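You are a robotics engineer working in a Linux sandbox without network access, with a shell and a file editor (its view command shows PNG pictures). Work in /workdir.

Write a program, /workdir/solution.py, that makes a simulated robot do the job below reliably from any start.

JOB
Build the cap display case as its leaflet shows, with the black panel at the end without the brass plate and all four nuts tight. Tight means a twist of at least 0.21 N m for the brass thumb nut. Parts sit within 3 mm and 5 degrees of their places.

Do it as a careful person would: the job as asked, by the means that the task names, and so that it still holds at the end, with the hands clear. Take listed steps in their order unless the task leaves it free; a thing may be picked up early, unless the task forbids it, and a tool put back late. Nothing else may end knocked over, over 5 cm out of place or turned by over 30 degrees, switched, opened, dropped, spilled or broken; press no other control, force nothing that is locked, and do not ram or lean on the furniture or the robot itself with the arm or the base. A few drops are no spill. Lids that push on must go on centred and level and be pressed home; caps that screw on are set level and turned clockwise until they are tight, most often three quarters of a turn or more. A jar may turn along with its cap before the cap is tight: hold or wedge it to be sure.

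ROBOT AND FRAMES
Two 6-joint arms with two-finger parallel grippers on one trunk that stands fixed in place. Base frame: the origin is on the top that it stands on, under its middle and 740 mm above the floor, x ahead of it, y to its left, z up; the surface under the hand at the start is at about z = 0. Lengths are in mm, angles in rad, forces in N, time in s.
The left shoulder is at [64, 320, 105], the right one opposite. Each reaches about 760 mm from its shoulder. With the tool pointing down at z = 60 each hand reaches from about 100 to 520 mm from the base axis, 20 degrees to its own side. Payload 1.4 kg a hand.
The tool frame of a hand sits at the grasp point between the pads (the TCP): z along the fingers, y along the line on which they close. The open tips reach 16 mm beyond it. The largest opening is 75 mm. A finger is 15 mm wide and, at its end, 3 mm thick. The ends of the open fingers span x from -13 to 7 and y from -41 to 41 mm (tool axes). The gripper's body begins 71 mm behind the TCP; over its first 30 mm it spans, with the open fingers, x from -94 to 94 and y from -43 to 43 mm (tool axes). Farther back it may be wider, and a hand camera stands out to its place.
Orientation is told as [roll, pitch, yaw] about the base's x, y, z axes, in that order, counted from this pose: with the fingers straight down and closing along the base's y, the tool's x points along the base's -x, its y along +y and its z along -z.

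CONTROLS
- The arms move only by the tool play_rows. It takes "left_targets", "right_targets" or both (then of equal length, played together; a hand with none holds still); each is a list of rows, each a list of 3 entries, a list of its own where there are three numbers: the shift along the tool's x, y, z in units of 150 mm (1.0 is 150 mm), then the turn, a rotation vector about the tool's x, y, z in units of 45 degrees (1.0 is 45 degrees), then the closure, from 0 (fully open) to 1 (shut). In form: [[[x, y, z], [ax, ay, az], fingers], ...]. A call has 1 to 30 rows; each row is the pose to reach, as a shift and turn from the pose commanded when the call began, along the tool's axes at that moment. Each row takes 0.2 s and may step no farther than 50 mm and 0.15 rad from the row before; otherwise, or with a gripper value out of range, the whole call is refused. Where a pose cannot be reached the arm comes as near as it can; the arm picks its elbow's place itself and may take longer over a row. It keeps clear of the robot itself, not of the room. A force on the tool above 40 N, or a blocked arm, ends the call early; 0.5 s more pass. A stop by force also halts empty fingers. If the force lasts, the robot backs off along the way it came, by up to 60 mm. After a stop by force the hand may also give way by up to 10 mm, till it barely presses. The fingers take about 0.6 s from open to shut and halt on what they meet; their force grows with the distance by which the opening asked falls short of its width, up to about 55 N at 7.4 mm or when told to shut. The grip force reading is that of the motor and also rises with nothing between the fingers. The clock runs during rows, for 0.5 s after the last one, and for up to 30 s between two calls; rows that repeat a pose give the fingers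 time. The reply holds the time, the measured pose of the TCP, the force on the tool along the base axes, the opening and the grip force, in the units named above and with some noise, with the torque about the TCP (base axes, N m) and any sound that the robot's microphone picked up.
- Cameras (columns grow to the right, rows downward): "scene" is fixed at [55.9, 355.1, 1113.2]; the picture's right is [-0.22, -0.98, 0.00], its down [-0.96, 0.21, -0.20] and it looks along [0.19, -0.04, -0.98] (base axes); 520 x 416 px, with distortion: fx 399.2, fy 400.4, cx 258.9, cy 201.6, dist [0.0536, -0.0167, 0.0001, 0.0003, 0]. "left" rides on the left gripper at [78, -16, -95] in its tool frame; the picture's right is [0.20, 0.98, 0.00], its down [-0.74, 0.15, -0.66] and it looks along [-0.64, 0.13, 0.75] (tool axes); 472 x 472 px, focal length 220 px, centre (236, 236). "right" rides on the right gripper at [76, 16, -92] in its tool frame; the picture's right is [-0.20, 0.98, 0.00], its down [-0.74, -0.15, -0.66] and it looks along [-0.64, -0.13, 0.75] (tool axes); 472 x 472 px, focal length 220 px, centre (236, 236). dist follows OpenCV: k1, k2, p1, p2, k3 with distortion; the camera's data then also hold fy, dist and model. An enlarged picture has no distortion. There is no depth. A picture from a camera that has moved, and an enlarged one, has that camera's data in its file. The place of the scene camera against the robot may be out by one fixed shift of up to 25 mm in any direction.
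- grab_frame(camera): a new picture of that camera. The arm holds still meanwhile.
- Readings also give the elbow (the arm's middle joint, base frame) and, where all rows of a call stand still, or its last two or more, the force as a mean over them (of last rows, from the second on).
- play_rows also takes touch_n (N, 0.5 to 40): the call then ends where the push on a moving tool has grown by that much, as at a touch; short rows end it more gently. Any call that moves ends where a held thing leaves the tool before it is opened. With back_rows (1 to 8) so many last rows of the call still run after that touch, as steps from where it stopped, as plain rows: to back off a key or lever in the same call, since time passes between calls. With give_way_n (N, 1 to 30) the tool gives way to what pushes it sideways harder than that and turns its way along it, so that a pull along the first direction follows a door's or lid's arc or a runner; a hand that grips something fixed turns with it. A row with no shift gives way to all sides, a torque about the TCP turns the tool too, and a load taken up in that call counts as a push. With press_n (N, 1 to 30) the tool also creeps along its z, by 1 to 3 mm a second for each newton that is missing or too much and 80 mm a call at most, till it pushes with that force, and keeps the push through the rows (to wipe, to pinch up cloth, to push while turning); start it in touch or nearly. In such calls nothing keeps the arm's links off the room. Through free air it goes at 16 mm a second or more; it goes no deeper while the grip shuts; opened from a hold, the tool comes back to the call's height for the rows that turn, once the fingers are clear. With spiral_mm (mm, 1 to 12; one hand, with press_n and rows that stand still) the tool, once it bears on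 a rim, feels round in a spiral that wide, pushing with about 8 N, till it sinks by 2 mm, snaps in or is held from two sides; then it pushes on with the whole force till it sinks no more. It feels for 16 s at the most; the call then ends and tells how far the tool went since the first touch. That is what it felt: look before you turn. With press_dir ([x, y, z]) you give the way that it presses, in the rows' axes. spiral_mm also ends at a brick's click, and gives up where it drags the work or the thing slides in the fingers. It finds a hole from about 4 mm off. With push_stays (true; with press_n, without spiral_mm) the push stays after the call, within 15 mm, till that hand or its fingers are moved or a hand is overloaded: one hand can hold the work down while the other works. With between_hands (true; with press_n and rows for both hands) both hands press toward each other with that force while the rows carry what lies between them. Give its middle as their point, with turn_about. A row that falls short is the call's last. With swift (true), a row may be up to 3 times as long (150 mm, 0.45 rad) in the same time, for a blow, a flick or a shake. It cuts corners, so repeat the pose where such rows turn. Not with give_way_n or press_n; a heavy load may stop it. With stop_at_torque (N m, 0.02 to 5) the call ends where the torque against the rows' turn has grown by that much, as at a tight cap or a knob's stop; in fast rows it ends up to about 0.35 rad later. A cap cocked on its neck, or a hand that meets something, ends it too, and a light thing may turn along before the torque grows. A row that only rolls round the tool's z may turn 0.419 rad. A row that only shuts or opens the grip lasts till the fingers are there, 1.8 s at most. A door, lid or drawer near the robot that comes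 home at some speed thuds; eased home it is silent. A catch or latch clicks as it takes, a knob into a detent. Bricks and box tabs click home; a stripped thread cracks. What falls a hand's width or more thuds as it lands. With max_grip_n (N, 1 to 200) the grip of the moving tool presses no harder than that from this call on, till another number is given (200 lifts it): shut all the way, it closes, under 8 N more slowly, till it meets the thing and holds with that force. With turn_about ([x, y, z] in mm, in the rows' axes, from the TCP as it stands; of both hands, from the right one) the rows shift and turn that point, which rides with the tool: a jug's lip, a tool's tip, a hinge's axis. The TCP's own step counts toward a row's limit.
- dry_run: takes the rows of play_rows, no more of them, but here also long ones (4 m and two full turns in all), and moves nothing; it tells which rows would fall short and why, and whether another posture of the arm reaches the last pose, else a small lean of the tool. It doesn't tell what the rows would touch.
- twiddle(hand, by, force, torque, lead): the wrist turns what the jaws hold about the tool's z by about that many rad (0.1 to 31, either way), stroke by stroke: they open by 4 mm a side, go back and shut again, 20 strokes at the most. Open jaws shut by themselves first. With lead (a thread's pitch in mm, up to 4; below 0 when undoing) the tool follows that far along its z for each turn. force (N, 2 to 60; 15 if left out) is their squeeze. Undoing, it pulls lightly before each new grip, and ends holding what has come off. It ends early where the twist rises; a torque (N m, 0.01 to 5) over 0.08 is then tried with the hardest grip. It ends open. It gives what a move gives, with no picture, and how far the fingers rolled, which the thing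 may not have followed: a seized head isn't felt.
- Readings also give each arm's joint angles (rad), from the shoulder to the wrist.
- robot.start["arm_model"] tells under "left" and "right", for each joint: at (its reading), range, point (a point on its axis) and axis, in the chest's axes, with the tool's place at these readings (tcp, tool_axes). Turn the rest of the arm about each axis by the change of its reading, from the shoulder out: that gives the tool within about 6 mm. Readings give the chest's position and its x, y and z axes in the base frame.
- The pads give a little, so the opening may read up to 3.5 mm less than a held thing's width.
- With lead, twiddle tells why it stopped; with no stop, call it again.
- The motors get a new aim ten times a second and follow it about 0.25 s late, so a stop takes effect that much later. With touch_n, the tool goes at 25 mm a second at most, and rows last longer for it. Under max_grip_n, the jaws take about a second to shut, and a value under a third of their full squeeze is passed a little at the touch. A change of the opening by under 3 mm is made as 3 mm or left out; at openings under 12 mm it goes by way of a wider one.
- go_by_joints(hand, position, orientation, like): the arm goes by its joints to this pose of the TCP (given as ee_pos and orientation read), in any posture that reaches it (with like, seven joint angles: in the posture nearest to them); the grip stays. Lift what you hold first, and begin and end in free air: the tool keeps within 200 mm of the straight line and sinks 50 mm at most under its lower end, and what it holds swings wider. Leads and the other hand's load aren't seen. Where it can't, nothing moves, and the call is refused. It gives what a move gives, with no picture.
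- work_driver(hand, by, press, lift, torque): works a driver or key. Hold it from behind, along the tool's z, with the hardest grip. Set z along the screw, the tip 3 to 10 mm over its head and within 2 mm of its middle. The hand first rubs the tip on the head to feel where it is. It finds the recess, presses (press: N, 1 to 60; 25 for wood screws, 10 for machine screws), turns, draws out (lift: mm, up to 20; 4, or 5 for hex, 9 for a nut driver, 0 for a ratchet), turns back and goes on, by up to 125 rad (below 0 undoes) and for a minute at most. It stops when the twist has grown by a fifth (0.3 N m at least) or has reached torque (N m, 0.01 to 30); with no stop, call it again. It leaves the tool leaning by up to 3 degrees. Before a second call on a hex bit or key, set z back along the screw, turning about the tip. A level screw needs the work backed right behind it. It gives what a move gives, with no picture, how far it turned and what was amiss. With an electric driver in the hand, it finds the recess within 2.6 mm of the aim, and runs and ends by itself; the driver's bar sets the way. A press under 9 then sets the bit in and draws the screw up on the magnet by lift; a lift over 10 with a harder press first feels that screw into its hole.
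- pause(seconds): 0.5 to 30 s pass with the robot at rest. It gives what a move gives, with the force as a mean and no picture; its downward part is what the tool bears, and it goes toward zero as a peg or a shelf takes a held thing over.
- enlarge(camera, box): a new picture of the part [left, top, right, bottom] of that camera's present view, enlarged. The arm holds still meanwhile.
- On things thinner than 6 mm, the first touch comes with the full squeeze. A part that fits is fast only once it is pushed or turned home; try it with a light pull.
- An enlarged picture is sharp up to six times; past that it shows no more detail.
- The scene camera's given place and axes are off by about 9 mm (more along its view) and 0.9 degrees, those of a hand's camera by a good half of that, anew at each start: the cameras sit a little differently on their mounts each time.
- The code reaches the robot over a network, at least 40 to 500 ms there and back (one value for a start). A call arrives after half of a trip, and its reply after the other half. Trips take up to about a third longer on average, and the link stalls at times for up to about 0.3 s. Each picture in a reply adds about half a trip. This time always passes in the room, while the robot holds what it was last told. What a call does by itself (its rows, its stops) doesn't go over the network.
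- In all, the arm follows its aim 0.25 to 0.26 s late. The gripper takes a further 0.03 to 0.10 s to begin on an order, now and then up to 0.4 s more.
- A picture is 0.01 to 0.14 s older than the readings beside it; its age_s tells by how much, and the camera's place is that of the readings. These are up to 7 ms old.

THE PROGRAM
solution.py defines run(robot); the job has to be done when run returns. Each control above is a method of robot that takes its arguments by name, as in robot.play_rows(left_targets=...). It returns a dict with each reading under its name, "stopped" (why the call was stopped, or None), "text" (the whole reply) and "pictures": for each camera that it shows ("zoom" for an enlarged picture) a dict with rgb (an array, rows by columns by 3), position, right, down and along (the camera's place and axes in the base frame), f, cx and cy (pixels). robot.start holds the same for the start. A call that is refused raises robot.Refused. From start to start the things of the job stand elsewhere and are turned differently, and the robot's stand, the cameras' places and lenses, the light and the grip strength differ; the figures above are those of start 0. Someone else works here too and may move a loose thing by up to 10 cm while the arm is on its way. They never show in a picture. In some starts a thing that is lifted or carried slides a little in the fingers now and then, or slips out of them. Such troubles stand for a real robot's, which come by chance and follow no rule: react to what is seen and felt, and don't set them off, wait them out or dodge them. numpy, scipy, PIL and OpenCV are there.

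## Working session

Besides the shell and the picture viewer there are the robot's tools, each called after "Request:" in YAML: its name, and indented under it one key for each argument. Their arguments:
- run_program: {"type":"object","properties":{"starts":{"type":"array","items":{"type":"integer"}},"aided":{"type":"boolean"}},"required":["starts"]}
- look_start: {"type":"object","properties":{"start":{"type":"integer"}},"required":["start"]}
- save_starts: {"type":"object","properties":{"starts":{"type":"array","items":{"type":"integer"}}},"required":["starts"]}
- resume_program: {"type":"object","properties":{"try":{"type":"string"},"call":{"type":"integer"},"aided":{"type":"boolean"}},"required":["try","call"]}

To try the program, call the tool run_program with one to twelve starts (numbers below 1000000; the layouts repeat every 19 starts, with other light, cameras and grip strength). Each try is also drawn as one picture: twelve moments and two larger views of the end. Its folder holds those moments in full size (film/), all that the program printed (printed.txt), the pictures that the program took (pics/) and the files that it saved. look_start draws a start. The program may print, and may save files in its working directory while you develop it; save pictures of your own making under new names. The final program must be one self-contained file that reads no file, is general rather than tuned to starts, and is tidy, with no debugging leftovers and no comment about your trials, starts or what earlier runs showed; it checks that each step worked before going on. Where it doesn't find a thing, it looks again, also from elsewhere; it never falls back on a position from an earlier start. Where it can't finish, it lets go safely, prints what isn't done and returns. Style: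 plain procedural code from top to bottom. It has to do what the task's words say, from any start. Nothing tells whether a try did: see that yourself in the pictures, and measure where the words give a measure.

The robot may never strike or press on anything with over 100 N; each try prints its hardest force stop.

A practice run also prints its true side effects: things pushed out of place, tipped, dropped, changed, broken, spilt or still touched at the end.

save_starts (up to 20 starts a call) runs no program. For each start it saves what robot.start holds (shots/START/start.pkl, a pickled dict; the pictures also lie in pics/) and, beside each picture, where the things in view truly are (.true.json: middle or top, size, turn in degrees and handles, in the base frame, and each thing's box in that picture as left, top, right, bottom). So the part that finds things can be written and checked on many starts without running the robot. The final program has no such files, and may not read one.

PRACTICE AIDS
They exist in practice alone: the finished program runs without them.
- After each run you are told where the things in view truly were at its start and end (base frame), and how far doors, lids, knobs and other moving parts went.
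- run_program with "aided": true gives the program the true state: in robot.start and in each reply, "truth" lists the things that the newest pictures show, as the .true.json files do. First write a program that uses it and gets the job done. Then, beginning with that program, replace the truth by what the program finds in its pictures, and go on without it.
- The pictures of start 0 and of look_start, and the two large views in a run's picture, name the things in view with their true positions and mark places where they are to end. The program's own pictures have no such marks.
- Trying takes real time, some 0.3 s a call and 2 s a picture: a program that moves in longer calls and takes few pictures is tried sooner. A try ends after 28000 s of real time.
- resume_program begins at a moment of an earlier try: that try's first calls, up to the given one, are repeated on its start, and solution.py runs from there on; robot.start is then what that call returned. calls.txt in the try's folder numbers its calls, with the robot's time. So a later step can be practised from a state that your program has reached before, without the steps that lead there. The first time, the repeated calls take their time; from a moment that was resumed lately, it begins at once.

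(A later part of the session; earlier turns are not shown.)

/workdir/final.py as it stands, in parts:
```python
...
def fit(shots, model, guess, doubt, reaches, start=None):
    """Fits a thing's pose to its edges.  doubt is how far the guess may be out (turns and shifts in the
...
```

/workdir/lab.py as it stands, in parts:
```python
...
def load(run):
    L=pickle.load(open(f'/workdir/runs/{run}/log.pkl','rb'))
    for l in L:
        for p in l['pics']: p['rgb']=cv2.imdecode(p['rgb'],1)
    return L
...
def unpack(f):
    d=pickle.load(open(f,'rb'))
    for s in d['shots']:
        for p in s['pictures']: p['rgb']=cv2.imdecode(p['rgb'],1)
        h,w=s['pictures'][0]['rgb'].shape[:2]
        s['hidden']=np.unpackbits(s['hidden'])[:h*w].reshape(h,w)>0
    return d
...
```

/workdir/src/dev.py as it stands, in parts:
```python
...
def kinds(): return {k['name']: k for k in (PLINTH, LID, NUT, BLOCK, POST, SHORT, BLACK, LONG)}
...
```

View /workdir/tmp/a.png

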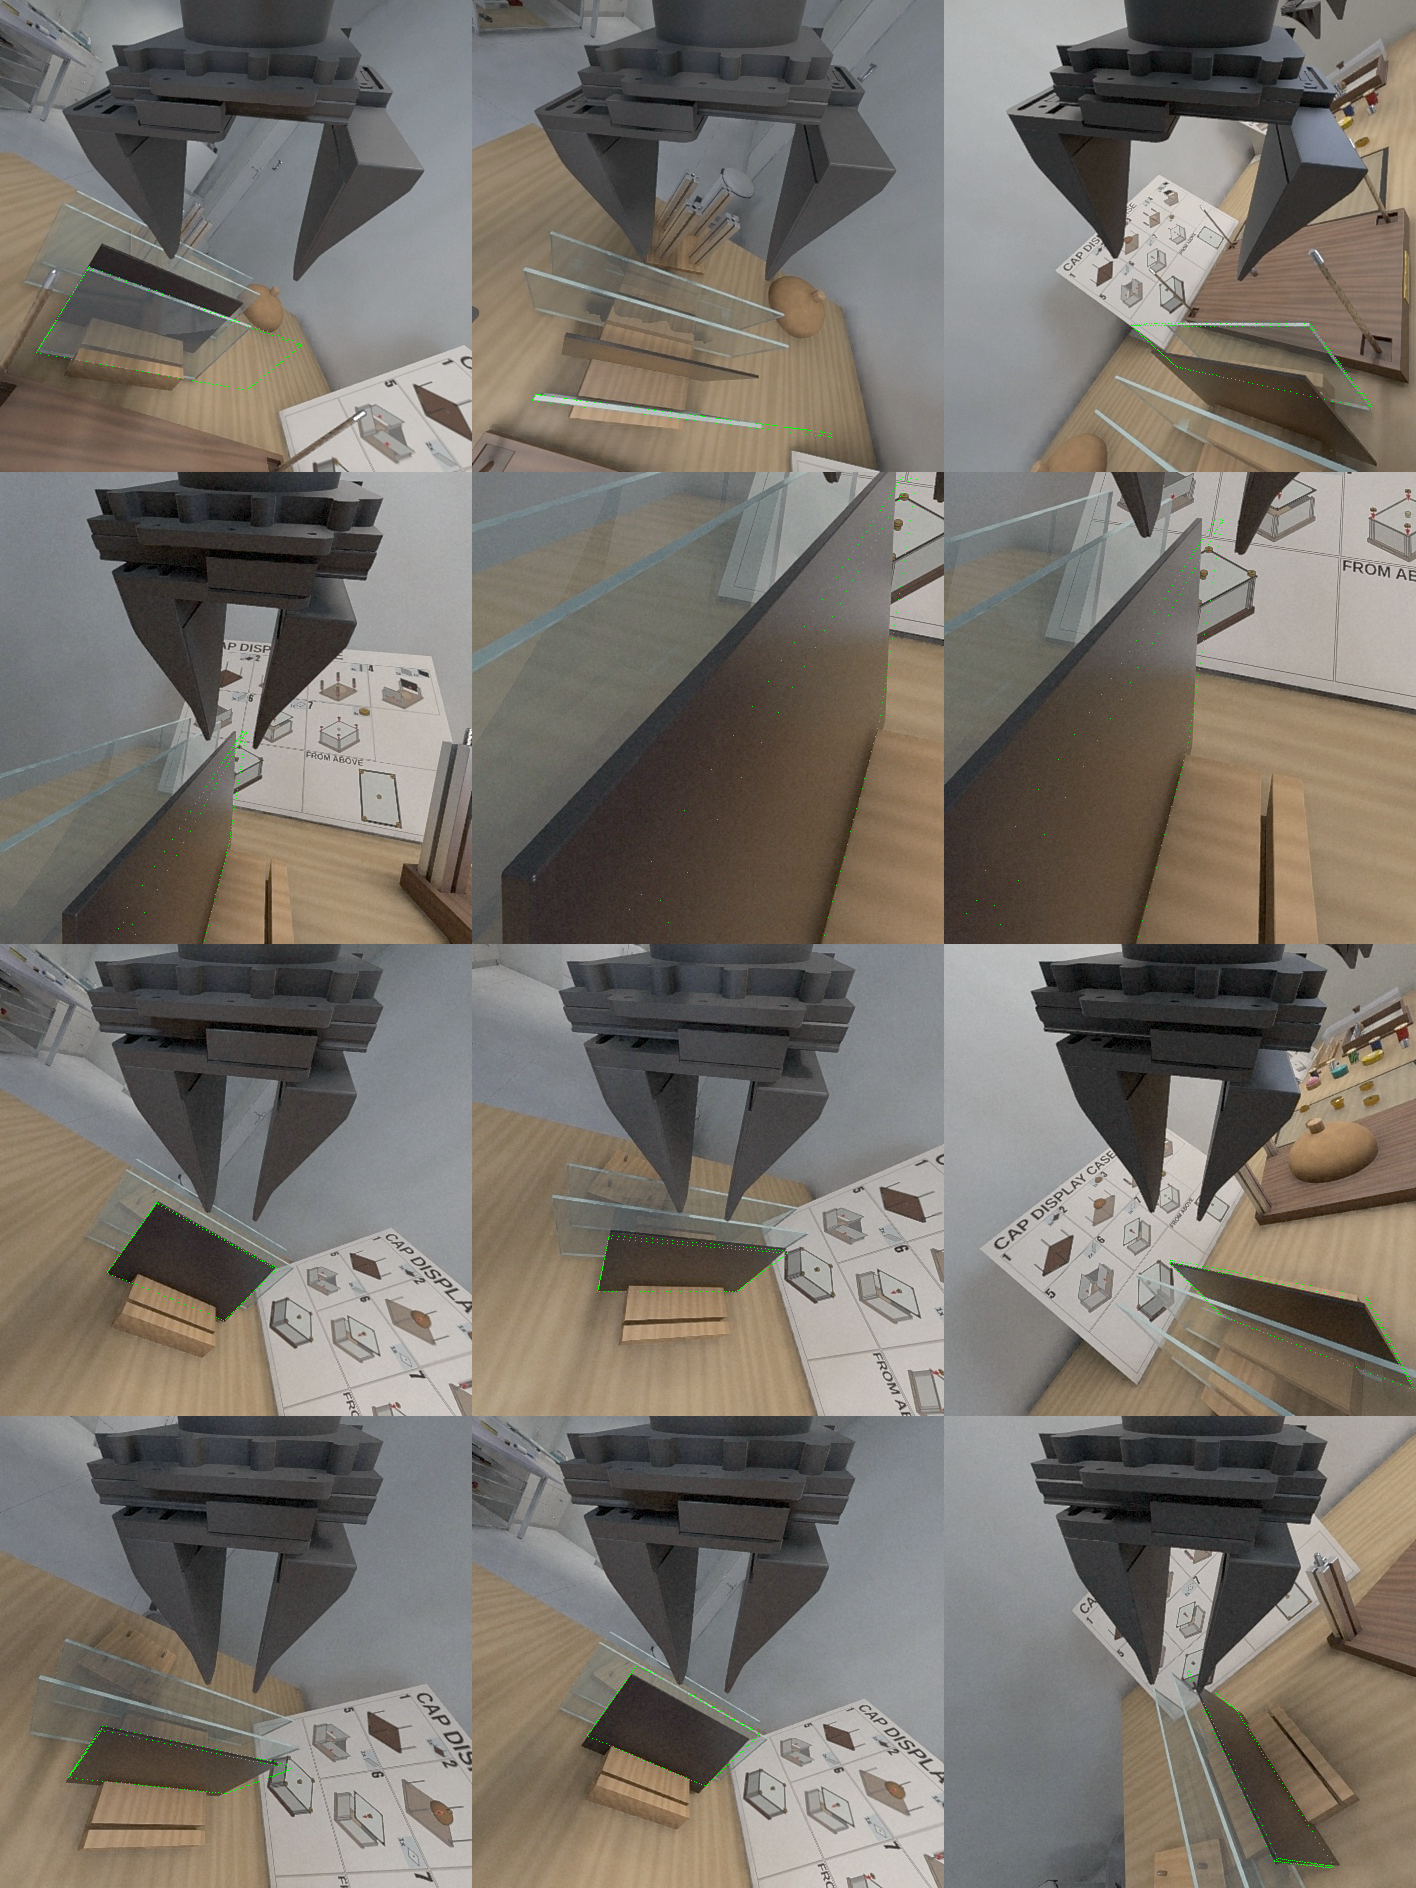

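```bash
cd /workdir && cat > tmp/lb5.py <<'E'
from t4 import *
K=kinds()
R=pickle.load(open('ds2.pkl','rb'))
def ends(shots,kind,T):
    P,W=kind['shape']['straight']; half=kind['box'][:,0].max(); out=[]
    for s in (-1,1):
        m=s*P[:,0]>half-30
        out.append(fit(shots,dict(kind['shape'],straight=(P[m],W[m]),turned=[]),T,[1e-5]*3+[1e-3]*3,(1.5,))[1])
    return min(out)
for k in ('long panel','short panel','black panel','lid'):
    rows=[(r,ends(unpack(r[0])['shots'],K[k],unpack(r[0])['T'])) for r in R if r[1]==k]
    good=lambda r: np.hypot(*r[2][:2])<8
    print('==',k)
    for r,e in sorted([x for x in rows if good(x[0])],key=lambda x:x[1])[:6]: print('   T',r[0][14:],r[2],'ag %.2f sc %.2f ends %.2f'%(r[3],r[5],e))
    for r,e in sorted([x for x in rows if not good(x[0])],key=lambda x:-x[1])[:8]: print('   F',r[0][14:],r[2],'ag %.2f sc %.2f ends %.2f'%(r[3],r[5],e))
E
cd tmp && time python3 lb5.py
```

```text
== long panel
   T 027_start7/k0270_locate_long.pkl [-0.58 -0.88 -0.56] ag 0.73 sc 0.61 ends 0.41
   T 027_start12/k0256_locate_long.pkl [-0.47  3.21 -0.35] ag 0.75 sc 0.55 ends 0.47
   T 027_start7/k0257_locate_long.pkl [-0.35  2.57 -1.47] ag 0.78 sc 0.54 ends 0.53
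   T 029_start19/k0272_locate_long.pkl [-5.85 -2.82  0.99] ag 0.69 sc 0.53 ends 0.53
   T 029_start29/k0529_locate_long.pkl [-3.23 -1.1   0.94] ag 0.76 sc 0.65 ends 0.54
   T 029_start33/k0476_locate_long.pkl [ 0.04 -0.74  0.66] ag 0.68 sc 0.35 ends 0.56
   F 027_start10/k0259_locate_long.pkl [14.74 -6.74  0.47] ag 0.67 sc 0.27 ends 0.49
   F 027_start10/k0284_locate_long.pkl [21.21  6.26 -0.26] ag 0.65 sc 0.16 ends 0.43
   F 027_start3/k0268_locate_long.pkl [101.83 -57.66  -0.48] ag 0.30 sc 0.21 ends 0.37
   F 029_start35/k0280_locate_long.pkl [ 3.43 -7.3  -0.08] ag 0.60 sc 0.49 ends 0.34
   F 029_start24/k0538_locate_long.pkl [ 52.64 -51.22   1.  ] ag 0.33 sc -0.05 ends 0.32
   F 029_start33/k0396_locate_long.pkl [ 44.99 -93.16   0.68] ag 0.43 sc -0.02 ends 0.32
   F 029_start35/k0305_locate_long.pkl [232.77 -27.38   0.97] ag 0.37 sc 0.02 ends 0.30
   F 029_start26/k0433_locate_long.pkl [42.98 22.41 -0.28] ag 0.28 sc 0.03 ends 0.29
== short panel
   T 029_start26/k1225_locate_short.pkl [-0.44 -4.26 14.19] ag 0.56 sc -0.10 ends 0.32
   T 027_start7/k0288_locate_short.pkl [-0.83  1.8  -0.17] ag 0.62 sc 0.80 ends 0.48
   T 029_start23/k0287_locate_short.pkl [-2.7   3.44  1.44] ag 0.63 sc 0.56 ends 0.53
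   T 027_start3/k0311_locate_short.pkl [-0.1   0.34 -0.44] ag 0.77 sc 0.40 ends 0.53
   T 027_start9/k0385_locate_short.pkl [-2.25  0.32  0.56] ag 0.73 sc 0.63 ends 0.56
   T 027_start6/k0288_locate_short.pkl [-1.9   1.77  1.08] ag 0.79 sc 0.98 ends 0.59
   F 029_start26/k2530_locate_short.pkl [-66.29 105.28  10.05] ag 0.71 sc 0.08 ends 0.52
   F 029_start26/k1046_locate_short.pkl [-55.54  67.66   1.53] ag 0.59 sc 0.21 ends 0.52
   F 029_start26/k2518_locate_short.pkl [-63.94  93.16  12.54] ag 0.47 sc -0.11 ends 0.49
   F 029_start26/k1212_locate_short.pkl [-65.62  75.09  19.77] ag 0.59 sc 0.14 ends 0.41
   F 029_start26/k2064_locate_short.pkl [-62.03  72.64  23.49] ag 0.48 sc -0.02 ends 0.40
   F 029_start26/k1074_locate_short.pkl [-65.06  70.82  15.  ] ag 0.54 sc 0.00 ends 0.40
   F 029_start26/k0976_locate_short.pkl [-63.43  81.    22.34] ag 0.48 sc -0.09 ends 0.37
   F 029_start26/k1250_locate_short.pkl [ 6.2  80.22 22.71] ag 0.47 sc 0.05 ends 0.37
== black panel
   T 027_start7/k0306_locate_black.pkl [-0.18  2.4   1.87] ag 0.69 sc 0.38 ends 0.43
   T 029_start19/k0307_locate_black.pkl [-0.97 -0.88  2.09] ag 0.69 sc 0.70 ends 0.47
   T 029_start35/k0402_locate_black.pkl [-1.43 -0.04  0.38] ag 0.72 sc 0.44 ends 0.49
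   T 029_start29/k0620_locate_black.pkl [-2.42 -1.3   0.7 ] ag 0.58 sc 0.56 ends 0.51
   T 029_start26/k1297_locate_black.pkl [-0.44  1.42  0.94] ag 0.68 sc 0.06 ends 0.51
   T 027_start1/k0307_locate_black.pkl [-0.6   0.08 -0.17] ag 0.72 sc 0.49 ends 0.63
== lid
   T 029_start26/k1392_locate_lid.pkl [ 0.12  0.59 -3.08] ag 0.55 sc 0.48 ends 0.50
   T 029_start26/k1484_locate_lid.pkl [-0.08  0.82 -4.42] ag 0.63 sc 0.56 ends 0.50
   T 027_start3/k0347_locate_lid.pkl [-0.27  0.79 -3.95] ag 0.57 sc 0.49 ends 0.51
   T 029_start19/k0324_locate_lid.pkl [ 1.77  1.48 -4.79] ag 0.60 sc 0.69 ends 0.53
   T 029_start36/k0323_locate_lid.pkl [-2.77 -1.18 -3.14] ag 0.77 sc 0.70 ends 0.56
   T 029_start26/k1314_locate_lid.pkl [ 0.99 -0.96 -3.21] ag 0.50 sc 0.53 ends 0.57
   F 029_start26/k1327_locate_lid.pkl [-0.32 30.27 -5.59] ag 0.29 sc 0.18 ends 0.46
   F 029_start26/k1364_locate_lid.pkl [ -0.59 -27.78  -1.92] ag 0.24 sc 0.11 ends 0.34
   F 027_start3/k0383_locate_lid.pkl [59.54 -0.53 -2.91] ag 0.36 sc 0.37 ends 0.18
   F 029_start26/k1352_locate_lid.pkl [31.25  1.23 -4.81] ag 0.45 sc 0.38 ends 0.17
   F 029_start26/k1405_locate_lid.pkl [29.99  0.18 -4.92] ag 0.33 sc 0.38 ends 0.16
   F 027_start3/k0359_locate_lid.pkl [32.74 -0.79 -3.44] ag 0.28 sc 0.40 ends 0.11
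   F 029_start26/k1442_locate_lid.pkl [58.65  0.87 -3.85] ag 0.31 sc 0.31 ends 0.08
   F 029_start26/k1339_locate_lid.pkl [-24.73   0.54  -4.87] ag 0.39 sc 0.36 ends 0.07
real	0m5.691s
user	0m5.418s
sys	0m0.460s
```

```bash
cd /workdir && cat src/e1.py src/e2.py src/e3.py | head -90; grep -rl "dry_run" runs/*/solution.py old 2>/dev/null | head; grep -rh -m3 "dry" runs/00*/printed.txt | cut -c1-600 | head
```

```text
def run(robot):
    robot = Proxy(robot); arm = new_arm(robot, 'left'); L = []
    play(arm, [arm['q'] - [0, 0.5 * part, 0, 0, 0, 0] for part in eased(8)]); restart_command(arm)
    global FRICTION, BACKLASH
    F0 = FRICTION.copy(); rng = np.random.default_rng(0)
    for T0 in (pointing((423, 240, 275), .62, .22), pointing((183, -16, 275), .62, -1.35), pointing((443, 132, 262), .85, -1.35)):
      for rep in range(2):
        for S in range(5):
            T = shift(*rng.uniform(-4, 4, 3)) @ T0; tip = apply(inv(T), T[:3, 3] - [0, 0, 110]); target = apply(T, tip)
            FRICTION = F0; arm['bias'] = np.zeros(6)
            travel(arm, joints_for(arm, shift(*rng.uniform(-15, 15, 2), 8) @ T), floor=0); glide(arm, T, 8, rest=1)
            cmd = arm['aim'] + arm['way'] * F0; qg = arm['aim']; FRICTION = np.zeros(6); E = []; amp = 0.8; way = arm['way'].copy()
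            for k in range(11):
                now = tool_now(arm); e = target - apply(now, tip); E.append(e)
                if k == 10: break
                dq = joints_for(arm, shift(*e) @ now) - arm['q']
                if S == 0:
                    cmd = cmd + 0.8 * (qg - arm['q']); play(arm, [cmd] * 2)
                if S == 1:
                    cmd = cmd + 0.9 * dq; play(arm, [cmd] * 2)
                if S == 2:
                    new = np.where(abs(dq) > 1e-3, np.sign(dq), way); cmd = cmd + 0.7 * dq + (new - way) * 0.4 * F0; way = new; play(arm, [cmd] * 2)
                if S == 3:
                    if k: amp = amp + 0.2 if norm(E[-2] - e) < .3 * norm(e) else amp - 0.15 if norm(E[-2] - e) > 1.2 * norm(E[-2]) else amp
                    play(arm, [arm['q'] + dq + amp * F0 * np.tanh(dq / 1e-3), arm['q'] + dq / 2])
                if S == 4:
                    if k: amp = amp + 0.25 if norm(E[-2] - e) < .3 * norm(e) else amp - 0.2 if norm(E[-2] - e) > 1.2 * norm(E[-2]) else amp
                    play(arm, [joints_for(arm, shift(*(e + e / norm(e) * amp * 3)) @ now), arm['q'] + dq / 2])
            L.append((S, np.array(E))); arm['aim'] = arm['q']
    pickle.dump(L, open('e1.pkl', 'wb'))
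def series(arm, tag):
    out = []
    for k in range(5):
        p = arm['robot'].grab_frame(camera='right')['pictures']['right']
        im = p['rgb'].astype(float)
        shot = new_shot(arm, [p])
        u0, v0 = project(p, apply(inv(shot['eye']), np.array([563.2, -201.4, 7])))
        m = (im[..., 1] > 2.2 * im[..., 2] + 10) & (abs(np.arange(472) - u0) < 50)[None] & (abs(np.arange(472) - v0) < 90)[:, None]
        v, u = np.nonzero(m)
        out.append(v.mean() - v0)
    log(tag, arm['q'], np.array(out))
def exp(job):
    arm = job['right']
    set_grip(arm, 60)
    G = lambda z, tilt=20, x=563: pointing((x, -201, z), tilt * DEG, 0.0)
    go_to(arm, G(50, 35, 520)); series(arm, 'start')
    for rows in (3, 10):
        for name, T in (('nonsing up', G(150, 35, 500)), ('nonsing down', G(50, 35, 520)), ('far', G(50, 35, 580)), ('near', G(60, 35, 470)), ('back', G(50, 35, 520))):
            a, b = arm['aim'], joints_for(arm, T)
            play(arm, [a + p * (b - a) for p in eased(rows)] + [b]); series(arm, '%s %d' % (name, rows))
    for rows in (4, 20):
        for name, T in (('q2 .7', G(62, 20, 546)), ('q2 .5', G(80, 20, 546)), ('q2 .7', G(62, 20, 546)), ('q2 .3', G(90, 20, 546)), ('q2 .7', G(62, 20, 546))):
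            a, b = arm['aim'], joints_for(arm, T)
            if np.isnan(b[0]): log('nan', name); continue
            play(arm, [a + p * (b - a) for p in eased(rows)] + [b]); series(arm, '%s %d' % (name, rows))
STEPS = STEPS[:2] + [('exp', exp)]
def nut_grasp(tilt, heading):
    return pointing((0, 0, 11 + tilt / DEG / 10), tilt, heading) @ shift(*-PADS)
def swing(arm, axis, tilt, headings):
    play(arm, [joints_for(arm, axis @ nut_grasp(tilt, h)) for h in [*headings, headings[-1]]])
def exp(job):
    arm = job['left']; case = job['case']['pose']
    rod = RODS[1]; tilt = 20 * DEG
    seat = flat(*apply(case, (*rod, 0))[:2], 0, 147.2)
    bearing = np.arctan2(*(seat[:3, 3] - shoulder('left'))[1::-1])
    H = bearing + np.linspace(50, -50, 14) * DEG
    def truth():
        arm['robot'].grab_frame(camera='left')
        return [(t['centre'], t['yaw']) for t in DEV['truth']['brass thumb nut'] if norm(np.array(t['centre'][:2]) - seat[:2, 3]) < 20]
    height = 3.3
    for k in range(20):
        swing(arm, up(height) @ seat, tilt, H)
        height = max(height - 100 / 360, 0)
        twist = arm['torque'][2]
        log(k, '%.1f' % height, (tool_now(arm) @ inv(nut_grasp(tilt, H[-1])))[:3, 3] - seat[:3, 3], arm['force'], arm['torque'], arm['width'], truth() if height < 1.2 else '')
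        set_grip(arm, 38)
        swing(arm, up(height) @ seat, tilt, H[::-1])
        log('   back', (tool_now(arm) @ inv(nut_grasp(tilt, H[0])))[:3, 3] - seat[:3, 3])
        trim(arm, 0.4)
        if twist > 0.17: break
        set_grip(arm, 0, 8)
    for k in range(2):
        set_grip(arm, 0)
        for h in bearing + np.arange(50, -45, -3) * DEG:
            swing(arm, seat, tilt, [h])
            log('%.0f' % ((h - bearing) / DEG), 'is %.1f' % (wrap(yaw_of(tool_now(arm) @ inv(nut_grasp(tilt, bearing)))) / DEG), arm['force'], arm['torque'], arm['width'], truth())
        relax(arm); set_grip(arm, 38); log(truth()); swing(arm, seat, tilt, H[::-1])
STEPS += [('exp', None), ('exp', exp)]
runs/007_start0/solution.py
old/e5.py
```

```bash
cd /workdir; ls; wc -l src/*; cat mk.sh; cat src/p1*
```

```text
an0.py
an1.py
an2.py
an3.py
final.py
kin0.py
lab.py
mk.sh
mkfinal.py
mont.py
old
pics
runs
shots
solution.py
src
src_old1
src_old2
src_old3
start0
tmp
    72 src/dev.py
    30 src/e1.py
    26 src/e2.py
    32 src/e3.py
    82 src/kin.py
   161 src/p1.py
   252 src/p2.py
   218 src/p3.py
   176 src/p4.py
    59 src/p5.py
   163 src/p6.py
    58 src/p7.py
   386 src/p8.py
   372 src/p9.py
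    63 src/s1.py
  2150 total
#!/bin/bash
# usage: mk.sh [state.pkl to resume from]
cd /workdir
{ cat src/p1.py; if [ -n "$1" ]; then echo "RESUME = '/workdir/runs/$1'"; else echo "RESUME = None"; fi; cat src/dev.py src/p2.py src/p3.py src/p4.py src/p5.py src/p6.py src/p7.py; [ -f src/p8.py ] && cat src/p8.py; cat src/p9.py; } > solution.py
python3 -c "import sys;sys.path.insert(0,'/workdir');import solution" && wc -l solution.py
"""Builds the cap display case.  Lengths are in mm, angles in rad, poses are 4 x 4 matrices."""
import itertools

import cv2
import numpy as np
from scipy import ndimage
from scipy.optimize import least_squares
from scipy.spatial.transform import Rotation


class Trouble(Exception):
    """A step did not work."""


# ---------------------------------------------------------------- poses

DEG = np.pi / 180


def rot(vector):
    return cv2.Rodrigues(np.array(vector, float))[0]


def rotvec(R):
    return Rotation.from_matrix(R).as_rotvec()


def rx(angle):
    return rot([angle, 0, 0])


def ry(angle):
    return rot([0, angle, 0])


def rz(angle):
    return rot([0, 0, angle])


def pose(R=np.eye(3), place=(0, 0, 0)):
    T = np.eye(4)
    T[:3, :3], T[:3, 3] = R, place
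    return T


def shift(x, y, z):
    return pose(place=(x, y, z))


def up(height):
    return shift(0, 0, height)


def flat(x, y, yaw=0.0, z=0.0):
    return pose(rz(yaw), (x, y, z))


def nudge(six):
    return pose(rot(six[:3]), six[3:6])


def six_of(T):
    return np.r_[rotvec(T[:3, :3]), T[:3, 3]]


def inv(T):
    return pose(T[:3, :3].T, -T[:3, :3].T @ T[:3, 3])


def apply(T, points):
    return np.asarray(points, float) @ T[:3, :3].T + T[:3, 3]


def between(A, B, part):
    turn = rot(part * rotvec(A[:3, :3].T @ B[:3, :3]))
    return pose(A[:3, :3] @ turn, A[:3, 3] + part * (B[:3, 3] - A[:3, 3]))


def yaw_of(T):
    return np.arctan2(T[1, 0] - T[0, 1], T[0, 0] + T[1, 1])


def wrap(angle, period=2 * np.pi):
    return (angle + period / 2) % period - period / 2


def norm(vectors):
    return np.linalg.norm(vectors, axis=-1)


def corners(xs, ys, zs):
    return np.array(list(itertools.product(xs, ys, zs)), float)


# ---------------------------------------------------------------- the arms' geometry

DOWN = np.diag([-1.0, 1.0, -1.0])
SIDE = {'left': 1.0, 'right': -1.0}
LOW = np.array([-2.58, -1.535, 0.55, -1.535, -1.535, -2.059])
HIGH = np.array([2.58, 2.059, 3.054, 1.535, 1.535, 2.059])
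UPPER, FORE, FORE_BEND = 264.0, np.hypot(245.0, 60.0), np.arctan2(60.0, 245.0)
WRIST_TO_TCP = pose(DOWN, (-44, 0, -166.3))
PADS = np.array([-3.0, 0.0, 8.0])


def shoulder(hand):
    return np.array([60.0, 300.0 * SIDE[hand], 105.0])


def forward(hand, q):
    """The tool's pose at the joint angles: base yaw, shoulder, elbow, wrist pitch, wrist yaw, roll."""
    T = pose(rz(q[0]), shoulder(hand)) @ pose(ry(q[1]), (20, 0, 0))
    T = T @ pose(ry(q[2] - np.pi / 2), (0, 0, UPPER)) @ pose(ry(q[3] - np.pi / 2), (245, 0, 60))
    return T @ pose(rx(q[4]) @ rz(q[5]), (0, 0, -74)) @ WRIST_TO_TCP


def inverse(hand, T):
    """The joint angles for a pose of the tool; not numbers where the arm is too short."""
    wrist = apply(T, WRIST_TO_TCP[:3, 3]) - shoulder(hand)
    yaw = np.arctan2(wrist[1], wrist[0])
    R = rz(-yaw) @ T[:3, :3] @ DOWN
    pitch, swing, roll = np.arctan2(R[0, 2], R[2, 2]), -np.arcsin(R[1, 2]), np.arctan2(R[1, 0], R[1, 1])
    out, up = np.hypot(*wrist[:2]) - 20 + 74 * np.sin(pitch), wrist[2] + 74 * np.cos(pitch)
    span = np.hypot(out, up)
    if not UPPER - FORE < span < UPPER + FORE:
        return np.full(6, np.nan)
    lean = np.arctan2(out, up) - np.arccos((UPPER ** 2 + span ** 2 - FORE ** 2) / (2 * UPPER * span))
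    elbow = np.pi - np.arccos((UPPER ** 2 + FORE ** 2 - span ** 2) / (2 * UPPER * FORE)) + FORE_BEND
    return np.array([yaw, lean, elbow, pitch - lean - elbow + np.pi, swing, roll])


def pointing(place, tilt, heading, roll=0.0):
    """A pose of the tool whose fingers lean from straight down by tilt toward heading."""
    return pose(rz(heading) @ ry(-tilt) @ rz(roll) @ DOWN, place)


def hand_parts(hand, width):
    """Two fingers and their carriage as corner points in the tool's frame."""
    parts = []
    for side in (-1, 1):
        inner = side * width / 2
        parts.append(np.vstack([corners((-13, 7), (inner, inner + side * 3.5), (16,)),
                                corners((-90, 8), (inner, inner + side * 12), (-55,)),
                                corners((-62, 6), (inner + side * 23,), (-44, -55))]))
    return parts + [corners((-95, 8), (-50, 50), (-55, -110))]


def camera_box(hand):
    return corners((72, 98), (-6 * SIDE[hand], -29 * SIDE[hand]), (-89, -116))


def self_clearance(hand, q):
    """How far the hand's camera and fingers stay from the arm's own column and upper arm, and the mast."""
    points = apply(forward(hand, q), np.vstack([camera_box(hand), corners((-13, 7), (-40, 40), (16,))]))
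    root = shoulder(hand) + rz(q[0]) @ [20, 0, 0]
    way = rz(q[0]) @ ry(q[1]) @ [0, 0, 1]
    along = np.clip((points - root) @ way, 0, UPPER)
    column = np.hypot(norm(points[:, :2] - shoulder(hand)[:2]), np.maximum(points[:, 2] - 105, 0))
    return min(norm(points - root - along[:, None] * way).min(), column.min(), norm(points[:, :2]).min() - 15)
```

```bash
cd /workdir; cat src/p2*; cat src/dev*
```

```text
# ---------------------------------------------------------------- moving

FRICTION = np.array([6.0, 8.0, 7.5, 6.0, 5.5, 5.5]) / 1000
STIFFNESS = np.array([80.0, 80.0, 80.0, 10.0, 10.0, 10.0]) * 1000
BACKLASH = 0.0023
ABOVE_ALL = 178.0


def read_pose(reply, hand):
    R = Rotation.from_euler('xyz', reply[hand + '_orientation']).as_matrix() @ DOWN
    return pose(R, reply[hand + '_ee_pos'])


def camera_pose(picture):
    axes = np.array([picture['right'], picture['down'], picture['along']]).T
    return pose(Rotation.from_matrix(axes).as_matrix(), picture['position'])


def new_arm(robot, hand):
    """An arm's state.  'fault' holds the errors of its stand (6), joints (6) and camera mount (6)."""
    tool = read_pose(robot.start, hand)
    q = inverse(hand, tool)
    return dict(robot=robot, hand=hand, lens=inv(tool) @ camera_pose(robot.start['pictures'][hand]),
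                fault=np.zeros(18), sent=tool, q=q, aim=q, way=np.zeros(6), bias=np.zeros(6),
                grip=0.0, width=robot.start[hand + '_gripper_width'], thing=None, dice=np.random.default_rng(1))


def sag(q):
    """How far the gears yield to the arm's weight, by their spring and their backlash."""
    fore, pitch = q[1] + q[2] - np.pi / 2, q[1] + q[2] + q[3] - np.pi
    wrist, swing = -1.8 * np.sin(pitch), -0.66 * np.sin(q[4]) * np.cos(pitch)
    elbow = wrist + 5.4 * np.cos(fore) + 1.5 * np.sin(fore)
    lean = elbow + 8.9 * np.sin(q[1])
    return np.array([0, 0.62 * lean + 4.6 * (np.tanh((lean + 0.5) / 0.4) - 1), 1.1 * elbow, 3.6 * wrist,
                     8.4 * swing + 1.55 * np.tanh(swing / 0.03), 0]) / 1000


def tool_at(arm, q, fault=None):
    """Where the tool truly is at these joint readings."""
    fault = arm['fault'] if fault is None else fault
    return nudge(fault[:6]) @ forward(arm['hand'], q + fault[6:12] + sag(q))


def lens_at(arm, q, fault=None):
    fault = arm['fault'] if fault is None else fault
    return tool_at(arm, q, fault) @ arm['lens'] @ nudge(fault[12:])


def joints_for(arm, T):
    q = inverse(arm['hand'], inv(nudge(arm['fault'][:6])) @ T) - arm['fault'][6:12]
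    return q - sag(q - sag(q - sag(q)))


def tool_now(arm):
    return tool_at(arm, arm['q'])


def tool_aim(arm):
    return tool_at(arm, arm['aim'])


def leeway(arm, T):
    """The least angle left to any joint's end at this pose; negative where it can't be taken."""
    q = joints_for(arm, T)
    if np.isnan(q[0]):
        return -1.0
    return min((q - LOW).min(), (HIGH - q).min(), (self_clearance(arm['hand'], q) - 44) / 150)


def hand_points(arm):
    """The corners of the hand and of what it holds, which may hang a little low, in the tool's frame."""
    load = [apply(arm['held'] @ up(z), arm['thing']['kind']['box']) for z in (0, -12) if arm['thing']]
    return np.vstack(hand_parts(arm['hand'], arm['width']) + [camera_box(arm['hand'])] + load)


def take_reading(arm, tool):
    """Keeps the joint angles; the base joint's link follows its motor with backlash."""
    q = inverse(arm['hand'], tool)
    q[0] = np.clip(arm['q'][0], q[0] - BACKLASH, q[0] + BACKLASH)
    arm['q'] = q


def take_reply(arm, reply):
    hand = arm['hand']
    take_reading(arm, read_pose(reply, hand))
    arm['width'] = reply[hand + '_gripper_width']
    arm['force'], arm['torque'] = np.array(reply[hand + '_ft_force']), np.array(reply[hand + '_wrist_torque'])


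def restart_command(arm):
    """Sets the commanded pose anew to where the arm is, so that later rows count from a known pose."""
    hand = arm['hand']
    T = forward(hand, np.clip(arm['q'], LOW, HIGH))
    angles = Rotation.from_matrix(T[:3, :3] @ DOWN).as_euler('xyz')
    try:
        take_reply(arm, arm['robot'].go_by_joints(hand=hand, position=T[:3, 3].tolist(), orientation=angles.tolist()))
    except arm['robot'].Refused:
        pass
    arm['sent'], arm['aim'], arm['way'], arm['bias'] = T, arm['q'], np.zeros(6), np.zeros(6)


def give(arm, q, point, force):
    """How far the soft joints have to be led for this point of the tool to push with force."""
    here = apply(forward(arm['hand'], q), point)
    slopes = [(apply(forward(arm['hand'], q + 1e-4 * change), point) - here) / 1e-4 for change in np.eye(6)]
    return np.array(slopes) @ force / STIFFNESS


def play(arm, path, push=0.0, **options):
    """Plays joint angles, a row each, leading every joint by its friction and by push."""
    hand, poses, sent = arm['hand'], [], arm['sent']
    for q in path:
        if np.isnan(q[0]):
            raise Trouble('a pose is out of reach')
        arm['way'] = np.clip(arm['way'] + (q - arm['aim']) / 0.003, -1, 1)
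        arm['aim'] = q
        lead = arm['bias'] + arm['way'] * FRICTION + push
        goal = forward(hand, np.clip(q + lead, LOW - 0.02, HIGH + 0.02))
        step = six_of(inv(sent) @ goal)
        count = int(max(norm(step[:3]) / 0.145, norm(step[3:]) / 48)) + 1
        poses += [between(sent, goal, (k + 1) / count) for k in range(count)]
        sent = goal
    for first in range(0, len(poses), 30):
        steps = [six_of(inv(arm['sent']) @ T) for T in poses[first:first + 30]]
        rows = [[(s[3:] / 150).tolist(), (s[:3] / (np.pi / 4)).tolist(), arm['grip']] for s in steps]
        reply = arm['robot'].play_rows(**{hand + '_targets': rows}, **options)
        arm['sent'] = poses[first + len(rows) - 1]
        take_reply(arm, reply)
        if reply['stopped'] or any('out of reach' in key for key in reply):
            restart_command(arm)
            if reply['stopped']:
                raise Trouble(f"the arm was {reply['stopped']}")
            if norm((tool_now(arm) - tool_at(arm, path[-1]))[:3, 3]) > 25:
                raise Trouble('a pose is out of reach')
            return


def eased(count):
    return (1 - np.cos(np.pi * np.arange(1, count + 1) / count)) / 2


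def glide(arm, goal, step=15.0, rest=0):
    """Moves the tool along a straight line."""
    start = tool_aim(arm)
    change = six_of(inv(start) @ goal)
    count = int(1.5 * max(norm(change[3:]), 300 * norm(change[:3])) / step) + 1
    path = [joints_for(arm, between(start, goal, part)) for part in eased(count)]
    play(arm, path + path[-1:] * rest)


def raised(arm, q, floor):
    """The joint angles with the shoulder leant back, then the elbow opened, till hand and load are above floor."""
    q, points = q.copy(), hand_points(arm)
    while apply(tool_at(arm, q), points)[:, 2].min() < floor and q[2] > LOW[2]:
        q[1 if q[1] > -0.8 else 2] -= 0.01
    return q


def drawn_in(arm, q, reach=290.0):
    """Joint angles that hold the tool as q does, but no farther out than reach."""
    T = tool_at(arm, q)
    out = T[:2, 3] - shoulder(arm['hand'])[:2]
    for radius in np.arange(reach, norm(out), 20.0):
        nearer = shift(*(out * (radius / norm(out) - 1)), 0) @ T
        if leeway(arm, nearer) > 0.02:
            return joints_for(arm, nearer)
    return q


def travel(arm, goal, step=40.0, rest=0, floor=ABOVE_ALL):
    """Goes by the joints to the joint angles goal, over everything on the table and drawn in while it swings."""
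    stops = [arm['aim'], raised(arm, arm['aim'], floor), raised(arm, goal, floor), goal]
    if abs(goal[0] - arm['aim'][0]) > 0.3:
        stops[2:2] = [drawn_in(arm, stops[1]), drawn_in(arm, stops[2])]
    path = []
    for k, (start, end) in enumerate(zip(stops, stops[1:])):
        if abs(end - start).max() > 1e-6:
            count = int(1.3 * norm((end - start) * [400, 400, 350, 300, 250, 250]) / step) + 1
            leg = [start + part * (end - start) for part in eased(count)]
            path += [raised(arm, q, floor) for q in leg] if 0 < k < len(stops) - 2 else leg
    play(arm, path + [goal] * rest)


def straight_above(arm, T):
    """The pose over T at which the hand and its load clear everything, or as near to that as the arm gets."""
    points = hand_points(arm)
    while apply(T, points)[:, 2].min() < ABOVE_ALL and leeway(arm, up(4) @ T) > 0.01:
        T = up(4) @ T
    return T


def rise(arm):
    here = tool_aim(arm)
    above = straight_above(arm, here)
    if above is not here:
        glide(arm, above)


def go_to(arm, goal):
    """Rises, crosses over everything on the table and comes straight down to goal."""
    points = hand_points(arm)
    if norm((apply(tool_aim(arm), points) - apply(goal, points))[:, :2]).max() > 8:
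        rise(arm)
        start, end = tool_aim(arm), straight_above(arm, goal)
        line = [between(start, end, part) for part in np.linspace(0, 1, 20)]
        if all(leeway(arm, T) > 0 and apply(T, points)[:, 2].min() > ABOVE_ALL - 2 for T in line):
            glide(arm, end, 25)
        else:
            travel(arm, joints_for(arm, end), 25 if arm['thing'] else 40)
    glide(arm, goal, 12, rest=1)


def trim(arm, gain=0.7):
    """After a move: leads each joint from now on by what it has fallen short of its aim."""
    arm['bias'] = arm['bias'] + gain * (arm['aim'] - arm['q'])


def settle(arm, goal, near=1.0, points=PADS[None]):
    """Brings the tool to goal in free air, till these points of it are that near to their places sideways."""
    if abs(joints_for(arm, goal) - arm['aim']).max() > 1e-6:
        glide(arm, goal, 5, rest=1)
    bias = arm['bias']
    for k in range(14):
        miss = apply(tool_now(arm), points) - apply(goal, points)
        if DEV.get('talk'): log('settle', k, miss, 'aim', arm['aim'].round(3) * 1000, 'off', (arm['q'] - arm['aim']) * 1000, 'bias', arm['bias'] * 1000, arm['force'], arm['torque'])  # dev
        if norm(miss * [1, 1, 0.35]).max() < near * (1 + k / 20):
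            break
        if norm(miss).max() > (8 if k > 3 else 30):
            log('MISS', k, miss)
            arm['bias'] = bias
            raise Trouble('something is in the way')
        lead = 0.8 * (arm['aim'] - arm['q'])
        way = np.clip(arm['way'] + lead / FRICTION, -1, 1) if k else arm['way']
        arm['bias'], arm['way'] = arm['bias'] + lead - (way - arm['way']) * FRICTION, way
        play(arm, [arm['aim']] * 2)
    DEV['settle'].append((near, k, norm(miss * [1, 1, 0.35]).max()))


def relax(arm):
    """Takes the lead off the joints, so that the hand neither pushes nor pulls."""
    bias = arm['bias']
    for part in (0.6, 0.3, 0) if abs(bias).max() > 0.04 else (0,):
        arm['aim'], arm['bias'], arm['way'] = arm['q'], part * bias, np.zeros(6)
        play(arm, [arm['aim']] * 2)


def set_grip(arm, width, force=200):
    """Opens the fingers to width, or shuts them with force for a width of 0."""
    arm['grip'] = 1.0 if width == 0 else float(np.clip(1 - width / 75.5, 0, 1))
    play(arm, [arm['aim']] * 2, max_grip_n=force)


import pickle, os, time
np.set_printoptions(precision=2, suppress=True, linewidth=200)
DEV = dict(calls=0, truth={}, t0=time.time(), settle=[], n=0)
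def log(*a):
    with open('out.txt', 'a') as f: print('[%d]' % DEV['calls'], *a, file=f)
class Proxy:
    def __init__(s, r):
        s.r = r; s.start = r.start; s.Refused = r.Refused; s.note(r.start)
        DEV['true0'] = DEV['truth'].get('case plinth', [None])[0]
    def note(s, r):
        new = {}
        for t in r.get('truth') or []: new.setdefault(t['name'], []).append(t)
        DEV['truth'].update(new)
    def __getattr__(s, n):
        f = getattr(s.r, n)
        def g(**k):
            DEV['calls'] += 1
            r = f(**k)
            DEV['last'] = r; s.note(r)
            if r.get('stopped'): log('STOPPED', n, r['stopped'])
            for key in r:
                if 'out of reach' in key or 'sound' in key or 'heard' in key: log('NOTE', key, r[key])
            return r
        return g
NAMES = {'plinth': 'case plinth', 'plinth with posts': 'case plinth', 'case': 'case plinth', 'lid': 'case lid', 'nut': 'brass thumb nut', 'cap block': 'cap block', 'post': 'slotted post', 'short panel': 'short panel', 'black panel': 'back panel', 'long panel': 'long panel'}
def true_of(kind, T):
    p = DEV.get('true0')
    if not p or 'frame' not in DEV or NAMES[kind['name']] not in DEV['truth']: return ''
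    M = DEV['frame'] @ inv(flat(*p['centre'][:2], np.radians(p['yaw'] + 90)))
    c = apply(T, kind['box'].mean(0))
    t = min(DEV['truth'][NAMES[kind['name']]], key=lambda t: norm(apply(M, t['centre']) - c))
    return 'err%s' % (apply(M, t['centre']) - c)[:2].round(0)
def pack(shots):
    return [dict(s, hidden=np.packbits(s['hidden']), pictures=[dict(p, rgb=cv2.imencode('.jpg', p['rgb'], [1, 95])[1]) for p in s['pictures']]) for s in shots]
def keep(tag, shots, **more):
    pickle.dump(dict(shots=pack(shots), **more), open('k%04d_%s.pkl' % (DEV['calls'], tag), 'wb'))
def check(tag, kind, T, agree, shots, guess, **more):
    d = six_of(inv(guess) @ T)
    log(tag, kind['name'], T[:3, 3].round(1), 'd', (d[:3] / DEG).round(1), d[3:].round(1), 'yaw %.1f' % (yaw_of(T) / DEG), 'lean', (T[:2, 2] / DEG).round(1), 'agree %.2f' % agree, true_of(kind, T))
    if kind['name'] == 'plinth': more['shape'] = kind['shape']
    keep(tag + '_' + kind['name'].split()[0], shots, T=T, guess=guess, kind=kind['name'], **more)
def kinds(): return {k['name']: k for k in (PLINTH, LID, NUT, BLOCK, POST, SHORT, BLACK, LONG)}
def checkpoint(job, k):
    class P(pickle.Pickler):
        def persistent_id(s, o):
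            if isinstance(o, Proxy): return 'robot'
            if isinstance(o, dict) and 'pattern' in o: return o['name']
    with open('state%d.pkl' % k, 'wb') as f: P(f).dump((job, k, {x: DEV.get(x) for x in ('calls', 'frame', 'true0')}))
    log('CHECKPOINT', k, 'real %.0f s' % (time.time() - DEV['t0']))
def load_state(path, robot=None):
    class U(pickle.Unpickler):
        def persistent_load(s, i): return robot if i == 'robot' else kinds().get(i, PLINTH)
    job, k, dev = U(open(path, 'rb')).load()
    for t in job['things']: t.setdefault('built', False)
    for t in job['things']:
        if t['built'] and (t['kind'] is POST or t['kind'] is LID):
            place = (inv(job['case']['pose']) @ t['pose'])[:3, 3]
            add_to_case(job, post_shape(2.0) if t['kind'] is POST else frame_shape(), place)
    return job, k, dev
def restore(job, robot):
    if not RESUME: return 0
    old, k, dev = load_state(RESUME, robot)
    job.update(old); DEV.update(dev)
    if 'scene picture' not in job:
        job['scene picture'] = pickle.load(open('/workdir/shots/%s/start.pkl' % RESUME.split('start')[1].split('/')[0], 'rb'))['pictures']['scene']
    if k > 1: job.setdefault('lid pose', the_lid(job)['pose'])
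    return k + ('/027_' in RESUME and k > 15)
def finish():
    pickle.dump((DEV['settle'], DEV.get('stiff')), open('settle.pkl', 'wb'))
    print('calls', DEV['calls'], 'real %.0f' % (time.time() - DEV['t0']))
```

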